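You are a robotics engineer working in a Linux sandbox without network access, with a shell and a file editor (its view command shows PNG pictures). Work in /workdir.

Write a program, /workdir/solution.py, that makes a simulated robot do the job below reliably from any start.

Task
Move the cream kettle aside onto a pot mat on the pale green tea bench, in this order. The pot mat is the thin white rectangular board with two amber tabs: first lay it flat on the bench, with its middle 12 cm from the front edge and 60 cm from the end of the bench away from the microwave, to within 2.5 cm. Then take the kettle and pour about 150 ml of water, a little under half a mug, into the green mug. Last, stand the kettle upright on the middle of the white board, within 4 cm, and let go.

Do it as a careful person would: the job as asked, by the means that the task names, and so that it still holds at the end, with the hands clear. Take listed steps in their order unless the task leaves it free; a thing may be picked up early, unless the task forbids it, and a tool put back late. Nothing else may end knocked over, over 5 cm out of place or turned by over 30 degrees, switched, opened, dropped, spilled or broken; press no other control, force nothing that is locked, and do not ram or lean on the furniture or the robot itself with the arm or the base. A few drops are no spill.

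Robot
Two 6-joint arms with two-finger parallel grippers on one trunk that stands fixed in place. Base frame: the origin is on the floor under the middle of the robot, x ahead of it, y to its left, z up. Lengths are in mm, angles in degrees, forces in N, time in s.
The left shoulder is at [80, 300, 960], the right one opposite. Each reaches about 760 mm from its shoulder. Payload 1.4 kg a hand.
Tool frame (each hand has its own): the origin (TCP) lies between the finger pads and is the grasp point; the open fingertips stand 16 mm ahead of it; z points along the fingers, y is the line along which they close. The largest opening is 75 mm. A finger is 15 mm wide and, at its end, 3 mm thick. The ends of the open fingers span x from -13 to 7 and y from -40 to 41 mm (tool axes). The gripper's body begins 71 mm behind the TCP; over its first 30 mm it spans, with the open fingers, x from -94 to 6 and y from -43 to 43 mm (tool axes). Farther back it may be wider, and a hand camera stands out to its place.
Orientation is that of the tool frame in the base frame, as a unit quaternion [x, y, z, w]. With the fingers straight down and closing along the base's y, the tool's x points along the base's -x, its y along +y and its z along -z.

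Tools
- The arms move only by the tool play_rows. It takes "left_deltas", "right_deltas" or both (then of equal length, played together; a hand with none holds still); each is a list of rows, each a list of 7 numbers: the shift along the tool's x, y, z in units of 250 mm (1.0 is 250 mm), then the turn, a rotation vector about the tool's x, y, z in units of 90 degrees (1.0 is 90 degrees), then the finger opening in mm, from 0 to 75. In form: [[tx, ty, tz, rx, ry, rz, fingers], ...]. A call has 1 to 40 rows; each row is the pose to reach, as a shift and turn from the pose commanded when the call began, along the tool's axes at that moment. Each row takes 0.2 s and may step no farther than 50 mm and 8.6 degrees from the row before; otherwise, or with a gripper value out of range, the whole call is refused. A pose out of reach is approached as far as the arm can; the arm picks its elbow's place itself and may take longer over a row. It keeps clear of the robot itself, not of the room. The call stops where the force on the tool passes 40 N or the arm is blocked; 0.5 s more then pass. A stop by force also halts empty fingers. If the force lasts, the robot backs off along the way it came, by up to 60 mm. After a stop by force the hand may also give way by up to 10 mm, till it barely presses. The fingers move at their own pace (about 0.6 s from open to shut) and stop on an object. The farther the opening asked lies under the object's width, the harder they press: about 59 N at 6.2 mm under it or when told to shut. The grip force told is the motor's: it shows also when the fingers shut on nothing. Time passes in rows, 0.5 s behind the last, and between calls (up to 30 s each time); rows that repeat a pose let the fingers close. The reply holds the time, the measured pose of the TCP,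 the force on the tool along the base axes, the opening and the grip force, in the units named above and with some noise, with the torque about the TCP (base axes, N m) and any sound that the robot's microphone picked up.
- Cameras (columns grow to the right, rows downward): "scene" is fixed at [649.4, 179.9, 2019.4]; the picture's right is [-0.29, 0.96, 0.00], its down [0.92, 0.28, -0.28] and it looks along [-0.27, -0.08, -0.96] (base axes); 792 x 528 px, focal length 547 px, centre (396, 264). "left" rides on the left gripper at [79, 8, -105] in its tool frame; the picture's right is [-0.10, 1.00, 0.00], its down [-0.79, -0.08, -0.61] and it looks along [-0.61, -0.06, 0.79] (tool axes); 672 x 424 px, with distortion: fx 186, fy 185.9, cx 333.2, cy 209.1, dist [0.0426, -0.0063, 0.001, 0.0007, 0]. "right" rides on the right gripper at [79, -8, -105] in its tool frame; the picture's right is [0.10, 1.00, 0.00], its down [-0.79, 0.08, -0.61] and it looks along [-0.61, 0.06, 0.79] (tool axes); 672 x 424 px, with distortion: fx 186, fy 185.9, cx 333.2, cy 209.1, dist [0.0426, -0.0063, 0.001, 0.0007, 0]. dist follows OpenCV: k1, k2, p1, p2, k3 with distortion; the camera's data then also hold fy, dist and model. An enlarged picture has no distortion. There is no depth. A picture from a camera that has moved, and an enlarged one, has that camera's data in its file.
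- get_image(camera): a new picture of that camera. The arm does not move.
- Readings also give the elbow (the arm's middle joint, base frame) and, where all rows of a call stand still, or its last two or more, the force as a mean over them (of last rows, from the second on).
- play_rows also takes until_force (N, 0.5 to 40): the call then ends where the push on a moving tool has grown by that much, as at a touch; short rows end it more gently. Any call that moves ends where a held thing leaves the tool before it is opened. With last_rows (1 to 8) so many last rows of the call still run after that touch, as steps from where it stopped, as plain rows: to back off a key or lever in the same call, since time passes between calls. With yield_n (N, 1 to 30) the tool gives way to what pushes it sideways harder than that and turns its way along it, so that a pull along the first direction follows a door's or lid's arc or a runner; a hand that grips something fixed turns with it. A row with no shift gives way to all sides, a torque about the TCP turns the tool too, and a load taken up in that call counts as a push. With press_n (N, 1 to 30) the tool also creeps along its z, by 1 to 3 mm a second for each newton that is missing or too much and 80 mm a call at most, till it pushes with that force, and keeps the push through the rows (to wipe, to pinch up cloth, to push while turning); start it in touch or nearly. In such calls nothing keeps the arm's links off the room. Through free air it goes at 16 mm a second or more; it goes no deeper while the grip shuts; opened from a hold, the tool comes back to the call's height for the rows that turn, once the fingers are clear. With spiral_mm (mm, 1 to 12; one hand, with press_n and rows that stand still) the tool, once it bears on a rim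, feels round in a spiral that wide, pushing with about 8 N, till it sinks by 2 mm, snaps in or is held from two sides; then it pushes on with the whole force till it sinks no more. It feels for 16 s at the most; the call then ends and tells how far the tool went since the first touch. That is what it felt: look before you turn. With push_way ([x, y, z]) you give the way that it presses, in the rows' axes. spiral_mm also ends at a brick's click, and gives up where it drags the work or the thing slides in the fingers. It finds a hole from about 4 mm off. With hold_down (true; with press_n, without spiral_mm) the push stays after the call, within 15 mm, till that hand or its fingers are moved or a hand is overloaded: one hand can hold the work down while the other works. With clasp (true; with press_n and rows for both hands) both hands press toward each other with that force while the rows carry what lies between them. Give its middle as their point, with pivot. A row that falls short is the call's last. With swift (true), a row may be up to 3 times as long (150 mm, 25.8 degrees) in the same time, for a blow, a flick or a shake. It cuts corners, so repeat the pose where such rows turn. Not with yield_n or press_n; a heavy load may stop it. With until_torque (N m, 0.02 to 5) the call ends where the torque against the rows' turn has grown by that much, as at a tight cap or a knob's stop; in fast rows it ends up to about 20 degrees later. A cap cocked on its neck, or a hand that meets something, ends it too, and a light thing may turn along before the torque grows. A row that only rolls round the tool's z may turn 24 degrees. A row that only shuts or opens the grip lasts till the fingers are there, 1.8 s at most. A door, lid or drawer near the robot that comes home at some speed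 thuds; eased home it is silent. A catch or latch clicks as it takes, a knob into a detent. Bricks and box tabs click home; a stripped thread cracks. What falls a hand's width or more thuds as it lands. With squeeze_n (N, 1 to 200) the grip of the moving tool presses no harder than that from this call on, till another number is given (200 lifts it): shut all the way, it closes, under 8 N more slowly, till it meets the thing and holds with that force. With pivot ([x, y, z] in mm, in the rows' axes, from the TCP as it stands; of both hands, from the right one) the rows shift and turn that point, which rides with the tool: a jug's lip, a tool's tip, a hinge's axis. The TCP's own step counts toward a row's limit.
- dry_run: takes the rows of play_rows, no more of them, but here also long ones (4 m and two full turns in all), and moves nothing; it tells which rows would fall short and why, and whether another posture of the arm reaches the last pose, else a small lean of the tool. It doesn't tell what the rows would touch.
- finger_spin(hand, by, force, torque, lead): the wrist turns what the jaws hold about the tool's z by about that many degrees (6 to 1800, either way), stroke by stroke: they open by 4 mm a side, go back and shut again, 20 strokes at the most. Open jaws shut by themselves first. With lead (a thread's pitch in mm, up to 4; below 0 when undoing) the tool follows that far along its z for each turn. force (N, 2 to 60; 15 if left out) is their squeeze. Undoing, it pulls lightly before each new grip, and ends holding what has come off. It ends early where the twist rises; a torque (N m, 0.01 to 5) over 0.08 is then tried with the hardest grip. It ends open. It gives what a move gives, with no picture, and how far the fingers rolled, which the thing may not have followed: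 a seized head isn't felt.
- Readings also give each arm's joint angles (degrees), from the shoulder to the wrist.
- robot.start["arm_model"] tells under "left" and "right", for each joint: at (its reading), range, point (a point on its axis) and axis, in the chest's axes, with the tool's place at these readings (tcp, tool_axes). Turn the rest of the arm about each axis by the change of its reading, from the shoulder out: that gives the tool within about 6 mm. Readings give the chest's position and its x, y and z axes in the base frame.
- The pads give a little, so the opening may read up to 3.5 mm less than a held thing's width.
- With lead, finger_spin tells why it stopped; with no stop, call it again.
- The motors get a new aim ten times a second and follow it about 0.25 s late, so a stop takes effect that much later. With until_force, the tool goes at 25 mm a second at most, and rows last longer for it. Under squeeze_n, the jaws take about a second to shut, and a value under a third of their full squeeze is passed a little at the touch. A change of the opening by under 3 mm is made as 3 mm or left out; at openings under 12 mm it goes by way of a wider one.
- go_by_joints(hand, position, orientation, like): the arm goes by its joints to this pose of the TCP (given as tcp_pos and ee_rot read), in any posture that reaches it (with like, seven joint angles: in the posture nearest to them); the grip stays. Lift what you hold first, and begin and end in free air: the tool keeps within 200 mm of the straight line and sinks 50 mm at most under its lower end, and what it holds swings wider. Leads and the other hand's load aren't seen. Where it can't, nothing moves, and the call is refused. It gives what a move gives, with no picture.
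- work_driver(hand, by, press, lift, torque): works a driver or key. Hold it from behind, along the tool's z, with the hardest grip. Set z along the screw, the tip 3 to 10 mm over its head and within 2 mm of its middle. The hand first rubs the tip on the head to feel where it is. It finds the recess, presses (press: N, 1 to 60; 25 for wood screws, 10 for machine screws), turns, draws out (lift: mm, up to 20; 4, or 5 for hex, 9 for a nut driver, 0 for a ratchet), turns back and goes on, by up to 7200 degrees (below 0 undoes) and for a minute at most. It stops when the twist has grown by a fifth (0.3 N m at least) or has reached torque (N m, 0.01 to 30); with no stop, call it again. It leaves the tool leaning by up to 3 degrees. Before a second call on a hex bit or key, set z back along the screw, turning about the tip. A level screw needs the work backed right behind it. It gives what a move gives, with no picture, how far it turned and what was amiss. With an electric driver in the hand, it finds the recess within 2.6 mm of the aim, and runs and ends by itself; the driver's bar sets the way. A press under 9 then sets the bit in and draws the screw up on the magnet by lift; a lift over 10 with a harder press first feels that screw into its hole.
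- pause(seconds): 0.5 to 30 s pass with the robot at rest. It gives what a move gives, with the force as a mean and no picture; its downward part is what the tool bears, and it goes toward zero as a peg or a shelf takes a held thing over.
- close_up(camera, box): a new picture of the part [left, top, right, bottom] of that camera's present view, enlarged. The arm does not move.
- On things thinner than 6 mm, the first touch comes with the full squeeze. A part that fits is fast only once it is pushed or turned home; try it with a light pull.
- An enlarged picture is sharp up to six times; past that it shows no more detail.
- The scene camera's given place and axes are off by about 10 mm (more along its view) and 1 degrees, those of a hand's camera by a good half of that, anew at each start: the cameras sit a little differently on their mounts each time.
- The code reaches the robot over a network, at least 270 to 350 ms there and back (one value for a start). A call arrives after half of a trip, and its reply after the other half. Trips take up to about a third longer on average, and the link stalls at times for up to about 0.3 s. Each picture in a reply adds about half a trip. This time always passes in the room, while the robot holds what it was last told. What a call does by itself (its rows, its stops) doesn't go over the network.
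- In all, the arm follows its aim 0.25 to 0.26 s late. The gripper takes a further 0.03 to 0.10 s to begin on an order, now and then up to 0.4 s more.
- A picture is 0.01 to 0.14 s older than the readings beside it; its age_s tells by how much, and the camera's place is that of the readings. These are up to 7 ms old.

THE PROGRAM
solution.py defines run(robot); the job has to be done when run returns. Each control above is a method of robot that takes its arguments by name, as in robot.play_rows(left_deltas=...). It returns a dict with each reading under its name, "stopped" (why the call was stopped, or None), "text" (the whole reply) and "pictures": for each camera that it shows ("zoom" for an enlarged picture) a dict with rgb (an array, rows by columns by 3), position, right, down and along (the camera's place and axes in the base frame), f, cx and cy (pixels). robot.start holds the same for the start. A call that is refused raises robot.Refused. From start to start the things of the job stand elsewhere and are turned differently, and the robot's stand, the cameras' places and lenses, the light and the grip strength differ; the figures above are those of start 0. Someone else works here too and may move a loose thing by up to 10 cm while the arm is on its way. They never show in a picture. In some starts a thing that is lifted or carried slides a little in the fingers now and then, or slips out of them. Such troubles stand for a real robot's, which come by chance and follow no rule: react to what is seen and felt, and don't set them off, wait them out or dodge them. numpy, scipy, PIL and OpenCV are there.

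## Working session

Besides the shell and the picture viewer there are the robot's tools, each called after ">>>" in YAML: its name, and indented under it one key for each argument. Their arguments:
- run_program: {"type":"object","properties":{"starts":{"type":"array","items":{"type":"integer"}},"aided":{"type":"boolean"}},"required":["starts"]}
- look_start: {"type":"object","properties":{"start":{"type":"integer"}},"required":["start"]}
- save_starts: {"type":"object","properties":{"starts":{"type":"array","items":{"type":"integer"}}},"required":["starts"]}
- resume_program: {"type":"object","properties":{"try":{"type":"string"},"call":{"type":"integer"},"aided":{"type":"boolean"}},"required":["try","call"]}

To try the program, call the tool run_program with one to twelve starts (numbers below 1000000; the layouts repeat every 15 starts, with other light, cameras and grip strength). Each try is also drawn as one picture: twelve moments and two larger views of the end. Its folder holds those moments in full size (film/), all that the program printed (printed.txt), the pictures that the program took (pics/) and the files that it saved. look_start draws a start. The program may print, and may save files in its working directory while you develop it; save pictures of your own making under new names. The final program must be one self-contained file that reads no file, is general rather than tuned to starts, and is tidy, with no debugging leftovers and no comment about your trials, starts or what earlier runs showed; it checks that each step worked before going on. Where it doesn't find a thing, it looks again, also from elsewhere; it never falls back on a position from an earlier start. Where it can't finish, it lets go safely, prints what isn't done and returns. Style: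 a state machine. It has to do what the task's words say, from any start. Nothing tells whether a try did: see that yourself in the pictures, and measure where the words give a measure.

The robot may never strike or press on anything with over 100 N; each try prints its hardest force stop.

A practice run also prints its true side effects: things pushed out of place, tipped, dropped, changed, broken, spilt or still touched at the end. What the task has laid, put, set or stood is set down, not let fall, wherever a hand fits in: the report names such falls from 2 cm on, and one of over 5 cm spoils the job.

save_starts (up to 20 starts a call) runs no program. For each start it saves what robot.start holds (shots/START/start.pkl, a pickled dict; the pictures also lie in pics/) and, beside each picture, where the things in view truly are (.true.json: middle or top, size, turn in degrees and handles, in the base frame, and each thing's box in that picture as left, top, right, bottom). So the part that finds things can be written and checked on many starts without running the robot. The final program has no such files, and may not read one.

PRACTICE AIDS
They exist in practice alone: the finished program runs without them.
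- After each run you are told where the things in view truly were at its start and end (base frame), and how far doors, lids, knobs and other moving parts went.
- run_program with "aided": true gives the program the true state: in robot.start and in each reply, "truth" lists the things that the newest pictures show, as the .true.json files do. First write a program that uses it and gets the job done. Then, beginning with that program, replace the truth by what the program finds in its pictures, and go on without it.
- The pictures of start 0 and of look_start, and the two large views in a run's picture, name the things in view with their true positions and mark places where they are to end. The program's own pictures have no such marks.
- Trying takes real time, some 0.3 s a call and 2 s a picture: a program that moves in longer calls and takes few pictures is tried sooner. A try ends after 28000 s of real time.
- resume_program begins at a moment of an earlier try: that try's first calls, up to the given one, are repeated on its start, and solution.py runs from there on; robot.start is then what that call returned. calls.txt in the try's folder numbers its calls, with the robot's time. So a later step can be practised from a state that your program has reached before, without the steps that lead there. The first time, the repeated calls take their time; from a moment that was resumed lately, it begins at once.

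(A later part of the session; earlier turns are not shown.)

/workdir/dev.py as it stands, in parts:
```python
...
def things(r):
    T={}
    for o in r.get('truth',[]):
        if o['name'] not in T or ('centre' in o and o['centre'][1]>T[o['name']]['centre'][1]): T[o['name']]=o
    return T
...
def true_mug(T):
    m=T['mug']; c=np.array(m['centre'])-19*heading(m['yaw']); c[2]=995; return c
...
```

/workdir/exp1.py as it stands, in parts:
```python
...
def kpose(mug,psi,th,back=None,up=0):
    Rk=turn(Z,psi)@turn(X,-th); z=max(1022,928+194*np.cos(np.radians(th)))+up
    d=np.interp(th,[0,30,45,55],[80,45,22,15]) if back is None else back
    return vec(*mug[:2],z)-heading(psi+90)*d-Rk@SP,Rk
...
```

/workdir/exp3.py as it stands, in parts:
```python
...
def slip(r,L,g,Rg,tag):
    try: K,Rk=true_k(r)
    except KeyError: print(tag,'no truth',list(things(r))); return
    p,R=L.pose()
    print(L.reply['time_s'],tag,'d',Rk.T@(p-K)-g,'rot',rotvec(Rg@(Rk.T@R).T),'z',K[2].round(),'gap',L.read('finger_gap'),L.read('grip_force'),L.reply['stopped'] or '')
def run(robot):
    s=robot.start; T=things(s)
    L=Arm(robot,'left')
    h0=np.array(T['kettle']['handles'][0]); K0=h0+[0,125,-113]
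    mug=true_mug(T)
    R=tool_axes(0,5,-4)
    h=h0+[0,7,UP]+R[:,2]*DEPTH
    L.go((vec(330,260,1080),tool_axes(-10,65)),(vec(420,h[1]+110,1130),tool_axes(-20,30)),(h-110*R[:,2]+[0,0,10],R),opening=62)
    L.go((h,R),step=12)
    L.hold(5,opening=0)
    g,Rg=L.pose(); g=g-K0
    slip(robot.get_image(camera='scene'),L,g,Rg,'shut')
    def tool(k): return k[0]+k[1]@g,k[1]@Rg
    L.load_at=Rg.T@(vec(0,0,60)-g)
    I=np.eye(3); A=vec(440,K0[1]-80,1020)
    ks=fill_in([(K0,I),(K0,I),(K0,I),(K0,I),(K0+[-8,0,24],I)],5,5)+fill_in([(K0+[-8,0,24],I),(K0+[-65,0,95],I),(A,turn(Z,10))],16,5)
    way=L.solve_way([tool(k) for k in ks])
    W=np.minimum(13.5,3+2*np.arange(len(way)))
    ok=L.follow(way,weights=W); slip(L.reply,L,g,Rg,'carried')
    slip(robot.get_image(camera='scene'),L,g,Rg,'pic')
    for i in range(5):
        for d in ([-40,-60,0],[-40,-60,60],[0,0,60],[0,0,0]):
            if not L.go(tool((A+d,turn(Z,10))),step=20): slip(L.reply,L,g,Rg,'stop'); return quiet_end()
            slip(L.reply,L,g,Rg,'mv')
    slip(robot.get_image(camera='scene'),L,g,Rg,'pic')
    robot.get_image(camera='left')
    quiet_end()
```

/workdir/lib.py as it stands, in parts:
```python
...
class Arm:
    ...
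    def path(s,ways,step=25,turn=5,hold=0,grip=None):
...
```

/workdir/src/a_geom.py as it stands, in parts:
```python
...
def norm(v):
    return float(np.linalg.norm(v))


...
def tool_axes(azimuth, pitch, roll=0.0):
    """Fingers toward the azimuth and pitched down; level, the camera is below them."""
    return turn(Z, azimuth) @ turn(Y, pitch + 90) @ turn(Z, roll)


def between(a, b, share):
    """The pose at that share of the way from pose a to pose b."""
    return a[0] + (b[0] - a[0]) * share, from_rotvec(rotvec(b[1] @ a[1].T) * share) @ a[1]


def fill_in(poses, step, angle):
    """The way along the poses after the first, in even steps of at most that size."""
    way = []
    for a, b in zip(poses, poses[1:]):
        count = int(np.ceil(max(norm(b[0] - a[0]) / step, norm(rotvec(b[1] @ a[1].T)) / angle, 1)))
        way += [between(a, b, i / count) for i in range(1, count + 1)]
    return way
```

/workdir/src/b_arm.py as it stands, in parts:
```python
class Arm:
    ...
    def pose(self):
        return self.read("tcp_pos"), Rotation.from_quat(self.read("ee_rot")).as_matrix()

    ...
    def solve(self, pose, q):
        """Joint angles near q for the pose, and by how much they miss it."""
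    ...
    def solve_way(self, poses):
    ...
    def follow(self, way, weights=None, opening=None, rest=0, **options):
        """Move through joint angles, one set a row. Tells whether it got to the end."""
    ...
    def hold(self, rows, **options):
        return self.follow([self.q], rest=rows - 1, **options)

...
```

>>> run_program:
  starts: [13,28]
  aided: true

```text
start 13: the program crashed; ended at 20 s after 7 calls; force stops 0; side effects: kettle is still touched; picture: runs/014_start13/film.png
truly, at the start (base frame, mm): place mat blank middle [472.0, -237.0, 902.0], turned -90.0 degrees; tea bench top [608.0, 100.0, 900.0], turned -90.0 degrees; kettle middle [688.0, 87.0, 1014.0], turned -90.0 degrees; mug middle [447.0, 234.0, 947.0], turned 135.0 degrees; microwave power dial middle [438.0, 417.0, 1094.0], turned to 180.0 degrees (shut 0.0, open 180.0); teaspoon middle [417.0, -520.0, 907.0], turned -90.0 degrees; kitchen scale tare button middle [489.0, -555.0, 919.0], slid to -0.0 (shut 0.0, open 2.0); tea bench first drawer middle [511.0, 430.0, 797.0], slid to 0.0 (shut 0.0, open 320.0); kitchen scale middle [575.0, -500.0, 909.0], turned -90.0 degrees; microwave door middle [466.0, 646.0, 1041.0], turned to 0.0 degrees (shut 0.0, open 100.0); kettle switch middle [591.0, 63.0, 938.0], turned to 0.0 degrees (shut 0.0, open 14.0); tea bench second drawer middle [511.0, -230.0, 797.0], slid to 0.0 (shut 0.0, open 320.0); toaster browning dial middle [587.0, -230.0, 938.0], turned to 100.0 degrees (shut 0.0, open 250.0); kettle lid middle [689.0, 115.0, 1115.0], turned to -0.0 degrees (shut 0.0, open 82.0); kettle base middle [688.0, 118.0, 911.0], turned -90.0 degrees
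truly, at the end (base frame, mm): place mat blank middle [472.0, -237.0, 902.0], turned -90.0 degrees; tea bench top [608.0, 100.0, 900.0], turned -90.0 degrees; kettle middle [401.0, -49.0, 1116.0], turned -80.0 degrees; mug middle [447.0, 234.0, 947.0], turned 135.0 degrees; kettle lid middle [396.0, -22.0, 1217.0], turned to -0.0 degrees (shut 0.0, open 82.0); kettle switch middle [311.0, -89.0, 1040.0], turned to 0.0 degrees (shut 0.0, open 14.0); teaspoon middle [417.0, -520.0, 907.0], turned -90.0 degrees; toaster cancel button middle [590.0, -170.0, 938.0], slid to -0.0 (shut 0.0, open 2.0); toaster browning dial middle [587.0, -230.0, 938.0], turned to 100.0 degrees (shut 0.0, open 250.0); kitchen scale tare button middle [489.0, -555.0, 919.0], slid to -0.0 (shut 0.0, open 2.0); toaster lever middle [696.0, -200.0, 1026.0], slid to -0.0 (shut 0.0, open 76.0); toaster middle [727.0, -200.0, 995.0], turned -90.0 degrees; kitchen scale middle [575.0, -500.0, 909.0], turned -90.0 degrees; tea bench second drawer middle [511.0, -230.0, 797.0], slid to 0.0 (shut 0.0, open 320.0); kettle base middle [688.0, 118.0, 911.0], turned -90.0 degrees
truly, parts that move: microwave power dial turns from 0 (shut) to 180 (open) degrees: 180 at the start, 180 to 180 on the way, 180 at the end; kitchen scale tare button slides from 0 (shut) to 2 (open) mm: -0 at the start, -0 to -0 on the way, -0 at the end; tea bench first drawer slides from 0 (shut) to 320 (open) mm: 0 at the start, 0 to 0 on the way, 0 at the end; microwave door turns from 0 (shut) to 100 (open) degrees: 0 at the start, 0 to 0 on the way, 0 at the end; kettle switch turns from 0 (shut) to 14 (open) degrees: 0 at the start, 0 to 0 on the way, 0 at the end; tea bench second drawer slides from 0 (shut) to 320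 (open) mm: 0 at the start, 0 to 0 on the way, 0 at the end; toaster browning dial turns from 0 (shut) to 250 (open) degrees: 100 at the start, 100 to 100 on the way, 100 at the end; kettle lid turns from 0 (shut) to 82 (open) degrees: -0 at the start, -0 to -0 on the way, -0 at the end
10.6 shut d [0. 0. 0.] rot [0. 0. 0.] z 916.0 gap 22.8 58.3 
17.6 carried d [1.  1.5 4.4] rot [-1.7 -0.3  0.1] z 1015.0 gap 23.1 57.9 
17.6 pic d [1.  1.5 4.4] rot [-1.7 -0.3  0.1] z 1015.0 gap 23.1 57.9 
19.9 mv d [1.8 2.1 5.9] rot [-1.8 -0.1 -0.1] z 1019.0 gap 23.1 58.1 
Traceback (most recent call last):
  File "solution.py", line 31, in run
    if not L.go(tool((A+d,turn(Z,10))),step=20): slip(L.reply,L,g,Rg,'stop'); return quiet_end()
           ~~~~^^^^^^^^^^^^^^^^^^^^^^^^^^^^^^^^
  File "/workdir/src/b_arm.py", line 79, in go
    return self.follow(self.solve_way(fill_in([self.aim, *poses], step, angle)), **options)
                       ~~~~~~~~~~~~~~^^^^^^^^^^^^^^^^^^^^^^^^^^^^^^^^^^^^^^^^^^
  File "/workdir/src/b_arm.py", line 73, in solve_way
    raise Trouble(f"the {self.side} arm does not reach {np.round(pose[0])}")
dev.Trouble: the left arm does not reach [ 425. -139. 1188.]

start 28: the program crashed; ended at 20 s after 7 calls; force stops 0; side effects: kettle is still touched; picture: runs/014_start28/film.png
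truly, at the start (base frame, mm): place mat blank middle [472.0, -237.0, 902.0], turned -90.0 degrees; tea bench top [608.0, 100.0, 900.0], turned -90.0 degrees; kettle middle [688.0, 87.0, 1014.0], turned -90.0 degrees; mug middle [447.0, 234.0, 947.0], turned 135.0 degrees; microwave timer dial middle [438.0, 417.0, 997.0], turned to 0.0 degrees (shut 0.0, open 300.0); microwave power dial middle [438.0, 417.0, 1094.0], turned to 180.0 degrees (shut 0.0, open 180.0); teaspoon middle [417.0, -520.0, 907.0], turned -90.0 degrees; tea bench first drawer middle [511.0, 430.0, 797.0], slid to 0.0 (shut 0.0, open 320.0); kitchen scale middle [575.0, -500.0, 909.0], turned -90.0 degrees; microwave door middle [466.0, 646.0, 1041.0], turned to 0.0 degrees (shut 0.0, open 100.0); kettle switch middle [591.0, 63.0, 938.0], turned to 0.0 degrees (shut 0.0, open 14.0); kitchen door lever middle [-31.0, 563.0, 1021.0], turned to -0.0 degrees (shut 0.0, open 40.0); tea bench second drawer middle [511.0, -230.0, 797.0], slid to 0.0 (shut 0.0, open 320.0); kettle lid middle [689.0, 115.0, 1115.0], turned to -0.0 degrees (shut 0.0, open 82.0); toaster browning dial middle [587.0, -230.0, 938.0], turned to 100.0 degrees (shut 0.0, open 250.0); kettle base middle [688.0, 118.0, 911.0], turned -90.0 degrees
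truly, at the end (base frame, mm): place mat blank middle [472.0, -237.0, 902.0], turned -90.0 degrees; tea bench top [608.0, 100.0, 900.0], turned -90.0 degrees; kettle middle [400.0, -50.0, 1117.0], turned -79.0 degrees; mug middle [447.0, 234.0, 947.0], turned 135.0 degrees; kettle lid middle [396.0, -22.0, 1218.0], turned to -0.0 degrees (shut 0.0, open 82.0); kettle switch middle [309.0, -92.0, 1042.0], turned to 0.0 degrees (shut 0.0, open 14.0); teaspoon middle [417.0, -520.0, 907.0], turned -90.0 degrees; toaster cancel button middle [590.0, -170.0, 938.0], slid to -0.0 (shut 0.0, open 2.0); toaster browning dial middle [587.0, -230.0, 938.0], turned to 100.0 degrees (shut 0.0, open 250.0); toaster lever middle [696.0, -200.0, 1026.0], slid to -0.0 (shut 0.0, open 76.0); toaster middle [727.0, -200.0, 995.0], turned -90.0 degrees; kitchen scale middle [575.0, -500.0, 909.0], turned -90.0 degrees; tea bench second drawer middle [511.0, -230.0, 797.0], slid to 0.0 (shut 0.0, open 320.0); kettle base middle [688.0, 118.0, 911.0], turned -90.0 degrees
truly, parts that move: microwave timer dial turns from 0 (shut) to 300 (open) degrees: 0 at the start, 0 to 0 on the way, 0 at the end; microwave power dial turns from 0 (shut) to 180 (open) degrees: 180 at the start, 180 to 180 on the way, 180 at the end; tea bench first drawer slides from 0 (shut) to 320 (open) mm: 0 at the start, 0 to 0 on the way, 0 at the end; microwave door turns from 0 (shut) to 100 (open) degrees: 0 at the start, 0 to 0 on the way, 0 at the end; kettle switch turns from 0 (shut) to 14 (open) degrees: 0 at the start, 0 to 0 on the way, 0 at the end; kitchen door lever turns from 0 (shut) to 40 (open) degrees: -0 at the start, -0 to -0 on the way, -0 at the end; tea bench second drawer slides from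 0 (shut) to 320 (open) mm: 0 at the start, 0 to 0 on the way, 0 at the end; kettle lid turns from 0 (shut) to 82 (open) degrees: -0 at the start, -0 to -0 on the way, -0 at the end
10.3 shut d [0. 0. 0.] rot [0. 0. 0.] z 916.0 gap 22.8 57.8 
17.3 carried d [0.5 0.6 4.4] rot [-2.1  0.3  0.5] z 1019.0 gap 23.0 58.2 
17.3 pic d [0.5 0.7 4.4] rot [-2.   0.5  0.2] z 1019.0 gap 23.0 58.2 
19.5 mv d [2.2 2.3 6.2] rot [-2.2  0.3 -0.2] z 1019.0 gap 23.0 58.1 
Traceback (most recent call last):
  File "solution.py", line 31, in run
    if not L.go(tool((A+d,turn(Z,10))),step=20): slip(L.reply,L,g,Rg,'stop'); return quiet_end()
           ~~~~^^^^^^^^^^^^^^^^^^^^^^^^^^^^^^^^
  File "/workdir/src/b_arm.py", line 79, in go
    return self.follow(self.solve_way(fill_in([self.aim, *poses], step, angle)), **options)
                       ~~~~~~~~~~~~~~^^^^^^^^^^^^^^^^^^^^^^^^^^^^^^^^^^^^^^^^^^
  File "/workdir/src/b_arm.py", line 73, in solve_way
    raise Trouble(f"the {self.side} arm does not reach {np.round(pose[0])}")
dev.Trouble: the left arm does not reach [ 424. -139. 1188.]
```

```bash
cd /workdir/runs; for d in 014_*; do echo $d; grep -v "^ *$" $d/printed.txt | cut -c1-220; done
```

```text
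014_start13
10.6 shut d [0. 0. 0.] rot [0. 0. 0.] z 916.0 gap 22.8 58.3 
17.6 carried d [1.  1.5 4.4] rot [-1.7 -0.3  0.1] z 1015.0 gap 23.1 57.9 
17.6 pic d [1.  1.5 4.4] rot [-1.7 -0.3  0.1] z 1015.0 gap 23.1 57.9 
19.9 mv d [1.8 2.1 5.9] rot [-1.8 -0.1 -0.1] z 1019.0 gap 23.1 58.1 
Traceback (most recent call last):
  File "solution.py", line 31, in run
    if not L.go(tool((A+d,turn(Z,10))),step=20): slip(L.reply,L,g,Rg,'stop'); return quiet_end()
           ~~~~^^^^^^^^^^^^^^^^^^^^^^^^^^^^^^^^
  File "/workdir/src/b_arm.py", line 79, in go
    return self.follow(self.solve_way(fill_in([self.aim, *poses], step, angle)), **options)
                       ~~~~~~~~~~~~~~^^^^^^^^^^^^^^^^^^^^^^^^^^^^^^^^^^^^^^^^^^
  File "/workdir/src/b_arm.py", line 73, in solve_way
    raise Trouble(f"the {self.side} arm does not reach {np.round(pose[0])}")
dev.Trouble: the left arm does not reach [ 425. -139. 1188.]
014_start28
10.3 shut d [0. 0. 0.] rot [0. 0. 0.] z 916.0 gap 22.8 57.8 
17.3 carried d [0.5 0.6 4.4] rot [-2.1  0.3  0.5] z 1019.0 gap 23.0 58.2 
17.3 pic d [0.5 0.7 4.4] rot [-2.   0.5  0.2] z 1019.0 gap 23.0 58.2 
19.5 mv d [2.2 2.3 6.2] rot [-2.2  0.3 -0.2] z 1019.0 gap 23.0 58.1 
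Traceback (most recent call last):
  File "solution.py", line 31, in run
    if not L.go(tool((A+d,turn(Z,10))),step=20): slip(L.reply,L,g,Rg,'stop'); return quiet_end()
           ~~~~^^^^^^^^^^^^^^^^^^^^^^^^^^^^^^^^
  File "/workdir/src/b_arm.py", line 79, in go
    return self.follow(self.solve_way(fill_in([self.aim, *poses], step, angle)), **options)
                       ~~~~~~~~~~~~~~^^^^^^^^^^^^^^^^^^^^^^^^^^^^^^^^^^^^^^^^^^
  File "/workdir/src/b_arm.py", line 73, in solve_way
    raise Trouble(f"the {self.side} arm does not reach {np.round(pose[0])}")
dev.Trouble: the left arm does not reach [ 424. -139. 1188.]
```

```bash
cd /workdir; cat > mock.py <<'E'
import sys,pickle,json,glob,runpy,copy,numpy as np
from scipy.spatial.transform import Rotation as Rot
class Mock:
    class Refused(Exception): pass
    def __init__(s,i):
        s.start=pickle.load(open(f'/workdir/shots/{i}/start.pkl','rb'))
        T=[o for f in sorted(glob.glob(f'/workdir/shots/{i}/pics/*.true.json')) for o in json.load(open(f))['things']]
        s.start['truth']=T; s.r={k:v for k,v in s.start.items() if k!='pictures'}; s.n=0
    def play_rows(s,left_deltas=None,right_deltas=None,**k):
        a=sys._getframe(1).f_locals['self']; rows=np.array(left_deltas or right_deltas); assert len(rows)<=40
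        d=np.diff(np.r_[np.zeros((1,7)),rows],axis=0); assert np.linalg.norm(d[:,:3],axis=1).max()<=.2001
        r=s.r=dict(s.r); r['time_s']=round(r['time_s']+.2*len(rows)+.9,1); r['text']=''; r['stopped']=None
        lead=a.lead(a.q,a.weight)
        if lead>100: print('!! LEAD at call end',round(lead))
        r[a.side+'_tcp_pos']=list(a.aim[0]); r[a.side+'_ee_rot']=list(Rot.from_matrix(a.aim[1]).as_quat()); r[a.side+'_joint angles']=list(np.insert(a.q,2,0))
        r[a.side+'_finger_gap']=max(a.opening,22.8) if a.side=='left' else a.opening
        return r
    def pause(s,seconds): return s.r
    def get_image(s,camera): return {'pictures':{camera:s.start['pictures'][camera]},'truth':s.start['truth'],'text':'','stopped':None}
    def close_up(s,camera,box): return {'pictures':{'zoom':s.start['pictures'][camera]},'truth':s.start['truth'],'text':'','stopped':None}
if __name__=='__main__':
    import io,contextlib
    for i in map(int,sys.argv[2:]):
        m=Mock(i); b=io.StringIO()
        try:
            with contextlib.redirect_stdout(b): runpy.run_path(sys.argv[1])['run'](m)
        finally: print(i,'mock time',m.r['time_s'],[l for l in b.getvalue().split('\n') if l.startswith('!!')])
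E
sed -i 's/\[-40,-60,0\],\[-40,-60,60\],\[0,0,60\],\[0,0,0\]/[-60,40,0],[-60,40,60],[-10,20,60],[0,0,0]/; s/K0\[1\]-80,1020/K0[1]-60,1020/; s/turn(Z,10)/turn(Z,5)/g' exp3.py; python3 mock.py exp3.py 13 0 2 3; cp exp3.py solution.py
```

```text
13 mock time 49.8 []
0 mock time 49.8 []
2 mock time 49.8 []
3 mock time 49.8 []
```

>>> run_program:
  starts: [13,28]
  aided: true

```text
start 13: the program ran to its end; ended at 53 s after 28 calls; force stops 0; side effects: kettle is still touched; picture: runs/015_start13/film.png
truly, at the start (base frame, mm): place mat blank middle [472.0, -237.0, 902.0], turned -90.0 degrees; tea bench top [608.0, 100.0, 900.0], turned -90.0 degrees; kettle middle [688.0, 87.0, 1014.0], turned -90.0 degrees; mug middle [447.0, 234.0, 947.0], turned 135.0 degrees; microwave power dial middle [438.0, 417.0, 1094.0], turned to 180.0 degrees (shut 0.0, open 180.0); teaspoon middle [417.0, -520.0, 907.0], turned -90.0 degrees; kitchen scale tare button middle [489.0, -555.0, 919.0], slid to -0.0 (shut 0.0, open 2.0); tea bench first drawer middle [511.0, 430.0, 797.0], slid to 0.0 (shut 0.0, open 320.0); kitchen scale middle [575.0, -500.0, 909.0], turned -90.0 degrees; microwave door middle [466.0, 646.0, 1041.0], turned to 0.0 degrees (shut 0.0, open 100.0); kettle switch middle [591.0, 63.0, 938.0], turned to 0.0 degrees (shut 0.0, open 14.0); tea bench second drawer middle [511.0, -230.0, 797.0], slid to 0.0 (shut 0.0, open 320.0); toaster browning dial middle [587.0, -230.0, 938.0], turned to 100.0 degrees (shut 0.0, open 250.0); kettle lid middle [689.0, 115.0, 1115.0], turned to -0.0 degrees (shut 0.0, open 82.0); kettle base middle [688.0, 118.0, 911.0], turned -90.0 degrees
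truly, at the end (base frame, mm): place mat blank middle [472.0, -237.0, 902.0], turned -90.0 degrees; tea bench top [608.0, 100.0, 900.0], turned -90.0 degrees; kettle middle [440.0, 28.0, 1114.0], turned -85.0 degrees; mug middle [447.0, 234.0, 947.0], turned 135.0 degrees; kettle lid middle [437.0, 56.0, 1215.0], turned to -0.0 degrees (shut 0.0, open 82.0); kettle switch middle [346.0, -5.0, 1038.0], turned to -0.0 degrees (shut 0.0, open 14.0); teaspoon middle [417.0, -520.0, 907.0], turned -90.0 degrees; toaster cancel button middle [590.0, -170.0, 938.0], slid to -0.0 (shut 0.0, open 2.0); kitchen scale tare button middle [489.0, -555.0, 919.0], slid to -0.0 (shut 0.0, open 2.0); toaster browning dial middle [587.0, -230.0, 938.0], turned to 100.0 degrees (shut 0.0, open 250.0); toaster lever middle [696.0, -200.0, 1026.0], slid to -0.0 (shut 0.0, open 76.0); toaster middle [727.0, -200.0, 995.0], turned -90.0 degrees; kitchen scale middle [575.0, -500.0, 909.0], turned -90.0 degrees; kettle base middle [688.0, 118.0, 911.0], turned -90.0 degrees; tea bench second drawer middle [511.0, -230.0, 797.0], slid to 0.0 (shut 0.0, open 320.0)
truly, parts that move: microwave power dial turns from 0 (shut) to 180 (open) degrees: 180 at the start, 180 to 180 on the way, 180 at the end; kitchen scale tare button slides from 0 (shut) to 2 (open) mm: -0 at the start, -0 to -0 on the way, -0 at the end; tea bench first drawer slides from 0 (shut) to 320 (open) mm: 0 at the start, 0 to 0 on the way, 0 at the end; microwave door turns from 0 (shut) to 100 (open) degrees: 0 at the start, 0 to 0 on the way, 0 at the end; kettle switch turns from 0 (shut) to 14 (open) degrees: 0 at the start, 0 to 0 on the way, -0 at the end; tea bench second drawer slides from 0 (shut) to 320 (open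) mm: 0 at the start, 0 to 0 on the way, 0 at the end; toaster browning dial turns from 0 (shut) to 250 (open) degrees: 100 at the start, 100 to 100 on the way, 100 at the end; kettle lid turns from 0 (shut) to 82 (open) degrees: -0 at the start, -0 to -0 on the way, -0 at the end
0.2] z 1075.0 gap 23.1 58.7 
31.4 mv d [0.5 1.4 7. ] rot [-1.5 -0.1 -0.2] z 1016.0 gap 23.1 58.0 
33.1 mv d [1.1 1.9 6.9] rot [-1.7 -0.2 -0.1] z 1016.0 gap 23.1 58.4 
34.8 mv d [1.3 2.6 5.6] rot [-2.  -0.2  0. ] z 1078.0 gap 23.1 57.7 
36.3 mv d [3.1 4.4 6.2] rot [-1.7 -0.1 -0.4] z 1076.0 gap 23.1 58.0 
38.0 mv d [1.3 2.5 7. ] rot [-1.8  0.1 -0.3] z 1015.0 gap 23.1 57.9 
39.7 mv d [1.4 2.2 6.6] rot [-1.9  0.  -0. ] z 1014.0 gap 23.1 57.5 
41.4 mv d [2.1 2.5 5.9] rot [-1.9 -0.1 -0.5] z 1075.0 gap 23.1 57.9 
42.9 mv d [3.2 4.4 6. ] rot [-1.8  0.  -0.2] z 1075.0 gap 23.1 57.9 
44.6 mv d [0.3 2.  7.4] rot [-1.8 -0.1 -0.1] z 1014.0 gap 23.1 58.1 
46.3 mv d [1.  2.  7.1] rot [-2.1  0.2  0.1] z 1014.0 gap 23.1 58.1 
48.0 mv d [1.7 2.  5.8] rot [-2.1  0.  -0.2] z 1077.0 gap 23.1 57.7 
49.6 mv d [3.2 4.2 6.4] rot [-1.8  0.  -0.1] z 1075.0 gap 23.1 57.7 
51.3 mv d [0.3 1.4 6.3] rot [-2.   0.1  0.3] z 1017.0 gap 23.1 57.6 
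51.3 pic d [0.3 1.4 6.3] rot [-2.   0.1  0.3] z 1017.0 gap 23.1 57.6

start 28: the program ran to its end; ended at 51 s after 28 calls; force stops 0; side effects: kettle is still touched; picture: runs/015_start28/film.png
truly, at the start (base frame, mm): place mat blank middle [472.0, -237.0, 902.0], turned -90.0 degrees; tea bench top [608.0, 100.0, 900.0], turned -90.0 degrees; kettle middle [688.0, 87.0, 1014.0], turned -90.0 degrees; mug middle [447.0, 234.0, 947.0], turned 135.0 degrees; microwave timer dial middle [438.0, 417.0, 997.0], turned to 0.0 degrees (shut 0.0, open 300.0); microwave power dial middle [438.0, 417.0, 1094.0], turned to 180.0 degrees (shut 0.0, open 180.0); teaspoon middle [417.0, -520.0, 907.0], turned -90.0 degrees; tea bench first drawer middle [511.0, 430.0, 797.0], slid to 0.0 (shut 0.0, open 320.0); kitchen scale middle [575.0, -500.0, 909.0], turned -90.0 degrees; microwave door middle [466.0, 646.0, 1041.0], turned to 0.0 degrees (shut 0.0, open 100.0); kettle switch middle [591.0, 63.0, 938.0], turned to 0.0 degrees (shut 0.0, open 14.0); kitchen door lever middle [-31.0, 563.0, 1021.0], turned to -0.0 degrees (shut 0.0, open 40.0); tea bench second drawer middle [511.0, -230.0, 797.0], slid to 0.0 (shut 0.0, open 320.0); kettle lid middle [689.0, 115.0, 1115.0], turned to -0.0 degrees (shut 0.0, open 82.0); toaster browning dial middle [587.0, -230.0, 938.0], turned to 100.0 degrees (shut 0.0, open 250.0); kettle base middle [688.0, 118.0, 911.0], turned -90.0 degrees
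truly, at the end (base frame, mm): place mat blank middle [472.0, -237.0, 902.0], turned -90.0 degrees; tea bench top [608.0, 100.0, 900.0], turned -90.0 degrees; kettle middle [446.0, 28.0, 1093.0], turned -86.0 degrees; mug middle [447.0, 234.0, 947.0], turned 135.0 degrees; kettle lid middle [455.0, 61.0, 1192.0], turned to -0.0 degrees (shut 0.0, open 82.0); kettle switch middle [344.0, -5.0, 1029.0], turned to -0.0 degrees (shut 0.0, open 14.0); teaspoon middle [417.0, -520.0, 907.0], turned -90.0 degrees; toaster browning dial middle [587.0, -230.0, 938.0], turned to 100.0 degrees (shut 0.0, open 250.0); toaster lever middle [696.0, -200.0, 1026.0], slid to -0.0 (shut 0.0, open 76.0); toaster middle [727.0, -200.0, 995.0], turned -90.0 degrees; kitchen scale middle [575.0, -500.0, 909.0], turned -90.0 degrees; kettle base middle [688.0, 118.0, 911.0], turned -90.0 degrees; tea bench second drawer middle [511.0, -230.0, 797.0], slid to 0.0 (shut 0.0, open 320.0)
truly, parts that move: microwave timer dial turns from 0 (shut) to 300 (open) degrees: 0 at the start, 0 to 0 on the way, 0 at the end; microwave power dial turns from 0 (shut) to 180 (open) degrees: 180 at the start, 180 to 180 on the way, 180 at the end; tea bench first drawer slides from 0 (shut) to 320 (open) mm: 0 at the start, 0 to 0 on the way, 0 at the end; microwave door turns from 0 (shut) to 100 (open) degrees: 0 at the start, 0 to 0 on the way, 0 at the end; kettle switch turns from 0 (shut) to 14 (open) degrees: 0 at the start, 0 to 0 on the way, -0 at the end; kitchen door lever turns from 0 (shut) to 40 (open) degrees: -0 at the start, -0 to -0 on the way, -0 at the end; tea bench second drawer slides from 0 (shut) to 320 (open) mm: 0 at the start, 0 to 0 on the way, 0 at the end; kettle lid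 turns from 0 (shut) to 82 (open) degrees: -0 at the start, -0 to -0 on the way, -0 at the end
-2.5  1.3 15.8] rot [-2.5  3.5 -0.1] z 1005.0 gap 23.1 58.5 
32.5 mv d [-2.6  2.  15.3] rot [-2.7  3.6  0.2] z 1005.0 gap 23.1 57.6 
34.2 mv d [-1.2  2.4 14.9] rot [-3.1  3.6  0.1] z 1064.0 gap 23.1 57.8 
35.6 mv d [-0.4  3.9 15.5] rot [-2.8  3.3 -0. ] z 1065.0 gap 23.1 57.8 
37.3 mv d [-2.8  1.  15.3] rot [-2.7  3.5  0.2] z 1004.0 gap 23.1 57.9 
38.9 mv d [-5.2  1.2 18.5] rot [-3.2  5.4 -0.2] z 1002.0 gap 23.2 58.3 
40.6 mv d [-3.8  2.8 17.6] rot [-3.7  4.7 -0.3] z 1062.0 gap 23.2 58.1 
42.0 mv d [-3.8  4.1 18.2] rot [-3.4  4.8 -0.4] z 1061.0 gap 23.2 58.1 
43.7 mv d [-6.6  1.5 18.5] rot [-3.6  4.7 -0.1] z 1000.0 gap 23.2 57.9 
45.3 mv d [-5.   1.6 18. ] rot [-3.6  4.6 -0.5] z 1000.0 gap 23.2 58.1 
47.0 mv d [-4.4  2.4 17.7] rot [-3.6  4.7 -0.3] z 1060.0 gap 23.2 58.1 
48.4 mv d [-5.5  4.4 20.5] rot [-4.5  5.4 -2.1] z 1052.0 gap 23.5 58.1 
50.1 mv d [-8.2  1.6 20.8] rot [-4.5  5.7 -1.8] z 995.0 gap 23.5 57.8 
50.1 pic d [-8.2  1.6 20.8] rot [-4.5  5.7 -1.8] z 995.0 gap 23.5 57.8
```

```bash
cd /workdir/runs; for d in 015_*; do echo $d; grep -v "^ *$" $d/printed.txt | head -11| cut -c1-220; done
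```

```text
015_start13
10.6 shut d [0. 0. 0.] rot [0. 0. 0.] z 916.0 gap 22.8 58.3 
17.6 carried d [0.8 2.2 7.1] rot [-1.6 -0.4 -0.5] z 1010.0 gap 23.1 57.9 
17.6 pic d [0.8 2.2 7.1] rot [-1.6 -0.4 -0.5] z 1010.0 gap 23.1 57.9 
19.9 mv d [0.7 1.7 6.3] rot [-1.9 -0.3 -0. ] z 1015.0 gap 23.1 58.1 
21.6 mv d [2.5 2.9 6.2] rot [-2.  -0.3 -0.4] z 1077.0 gap 23.1 57.8 
23.1 mv d [2.9 4.7 6.3] rot [-2.  -0.1 -0.2] z 1076.0 gap 23.1 58.1 
24.8 mv d [-0.2  1.4  6.8] rot [-1.5 -0.3  0.1] z 1015.0 gap 23.1 58.0 
26.5 mv d [1.2 2.  6.3] rot [-2.  -0.2 -0. ] z 1015.0 gap 23.1 57.5 
28.2 mv d [2.  2.5 5.8] rot [-2.1 -0.4 -0.2] z 1075.0 gap 23.1 58.1 
29.7 mv d [3.  3.9 5.8] rot [-1.9  0.  -0.2] z 1075.0 gap 23.1 58.7 
31.4 mv d [0.5 1.4 7. ] rot [-1.5 -0.1 -0.2] z 1016.0 gap 23.1 58.0 
015_start28
10.4 shut d [ 0. -1.  0.] rot [0. 0. 0.] z 916.0 gap 22.8 57.8 
17.4 carried d [1.1 1.1 3.8] rot [-1.8  0.2 -0.1] z 1014.0 gap 23.0 57.8 
17.4 pic d [1.1 1.1 3.8] rot [-1.8  0.2 -0.1] z 1014.0 gap 23.0 57.8 
19.6 mv d [1.  1.  2.6] rot [-1.9  0.3  0. ] z 1020.0 gap 23.0 58.2 
21.2 mv d [2.3 1.2 2.3] rot [-1.9  0.1  0.2] z 1080.0 gap 23.0 58.2 
22.7 mv d [3.6 2.9 2.3] rot [-1.9  0.2 -0.1] z 1083.0 gap 23.0 57.4 
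24.3 mv d [1.3 0.4 3.8] rot [-1.6  0.1 -0. ] z 1021.0 gap 23.0 58.0 
25.9 mv d [1.4 0.5 6.5] rot [-1.9  0.7  0.4] z 1014.0 gap 23.0 58.4 
27.6 mv d [ 0.7  2.1 12.2] rot [-2.1  2.1  1. ] z 1069.0 gap 23.0 58.2 
29.2 mv d [-0.9  4.  16. ] rot [-2.7  3.5  0.1] z 1069.0 gap 23.2 58.4 
30.9 mv d [-2.5  1.3 15.8] rot [-2.5  3.5 -0.1] z 1005.0 gap 23.1 58.5 
```

```bash
cd /workdir; cat > exp4.py <<'E'
import sys; sys.path.insert(0,'/workdir')
from dev import *
from exp1 import kpose
from exp3 import slip
DEPTH=4; UP=10
def run(robot):
    s=robot.start; T=things(s)
    L=Arm(robot,'left')
    h0=np.array(T['kettle']['handles'][0]); K0=h0+[0,125,-113]
    mug=true_mug(T)
    R=tool_axes(0,5,-4)
    h=h0+[0,7,UP]+R[:,2]*DEPTH
    L.go((vec(330,260,1080),tool_axes(-10,65)),(vec(420,h[1]+110,1130),tool_axes(-20,30)),(h-110*R[:,2]+[0,0,10],R),opening=62)
    L.go((h,R),step=12)
    L.hold(5,opening=0)
    g,Rg=L.pose(); g=g-K0
    def tool(k): return k[0]+k[1]@g,k[1]@Rg
    L.load_at=Rg.T@(vec(0,0,60)-g)
    for psi in range(-20,-90,-2):
        q=np.array([0,-20,120,0,40,60.])
        for _ in range(3): q,e=L.solve(tool(kpose(mug,psi,75)),q)
        if q[4]<26: break
    L.follow([L.q]*3,weights=np.linspace(2,7,3))
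    I=np.eye(3); end=kpose(mug,psi,45)
    mid=between((K0,I),end,.55); mid[0][2]=1045
    ks=fill_in([(K0,I),(K0+[-8,0,24],I)],5,5)+fill_in([(K0+[-8,0,24],I),(K0+[-65,0,95],I)],14,5)+fill_in([(K0+[-65,0,95],I),mid,end],18,3.2)
    way=L.solve_way([tool(k) for k in ks])
    W=np.minimum(13.5,9+1.5*np.arange(len(way)))
    ok=L.follow(way,weights=W); slip(L.reply,L,g,Rg,f'carried {psi}')
    if not ok: return
    for th in (55,65,55,45,35,45,55,65):
        L.go(tool(kpose(mug,psi,th,up=15)),angle=3); slip(L.reply,L,g,Rg,th)
    robot.get_image(camera='left')
E
python3 mock.py exp4.py 13 3 4 6;  cp exp4.py solution.py
```

```text
13 mock time 33.7 []
3 mock time 33.5 []
4 mock time 34.1 ['!! LEAD at call end 110']
6 mock time 33.3 []
```

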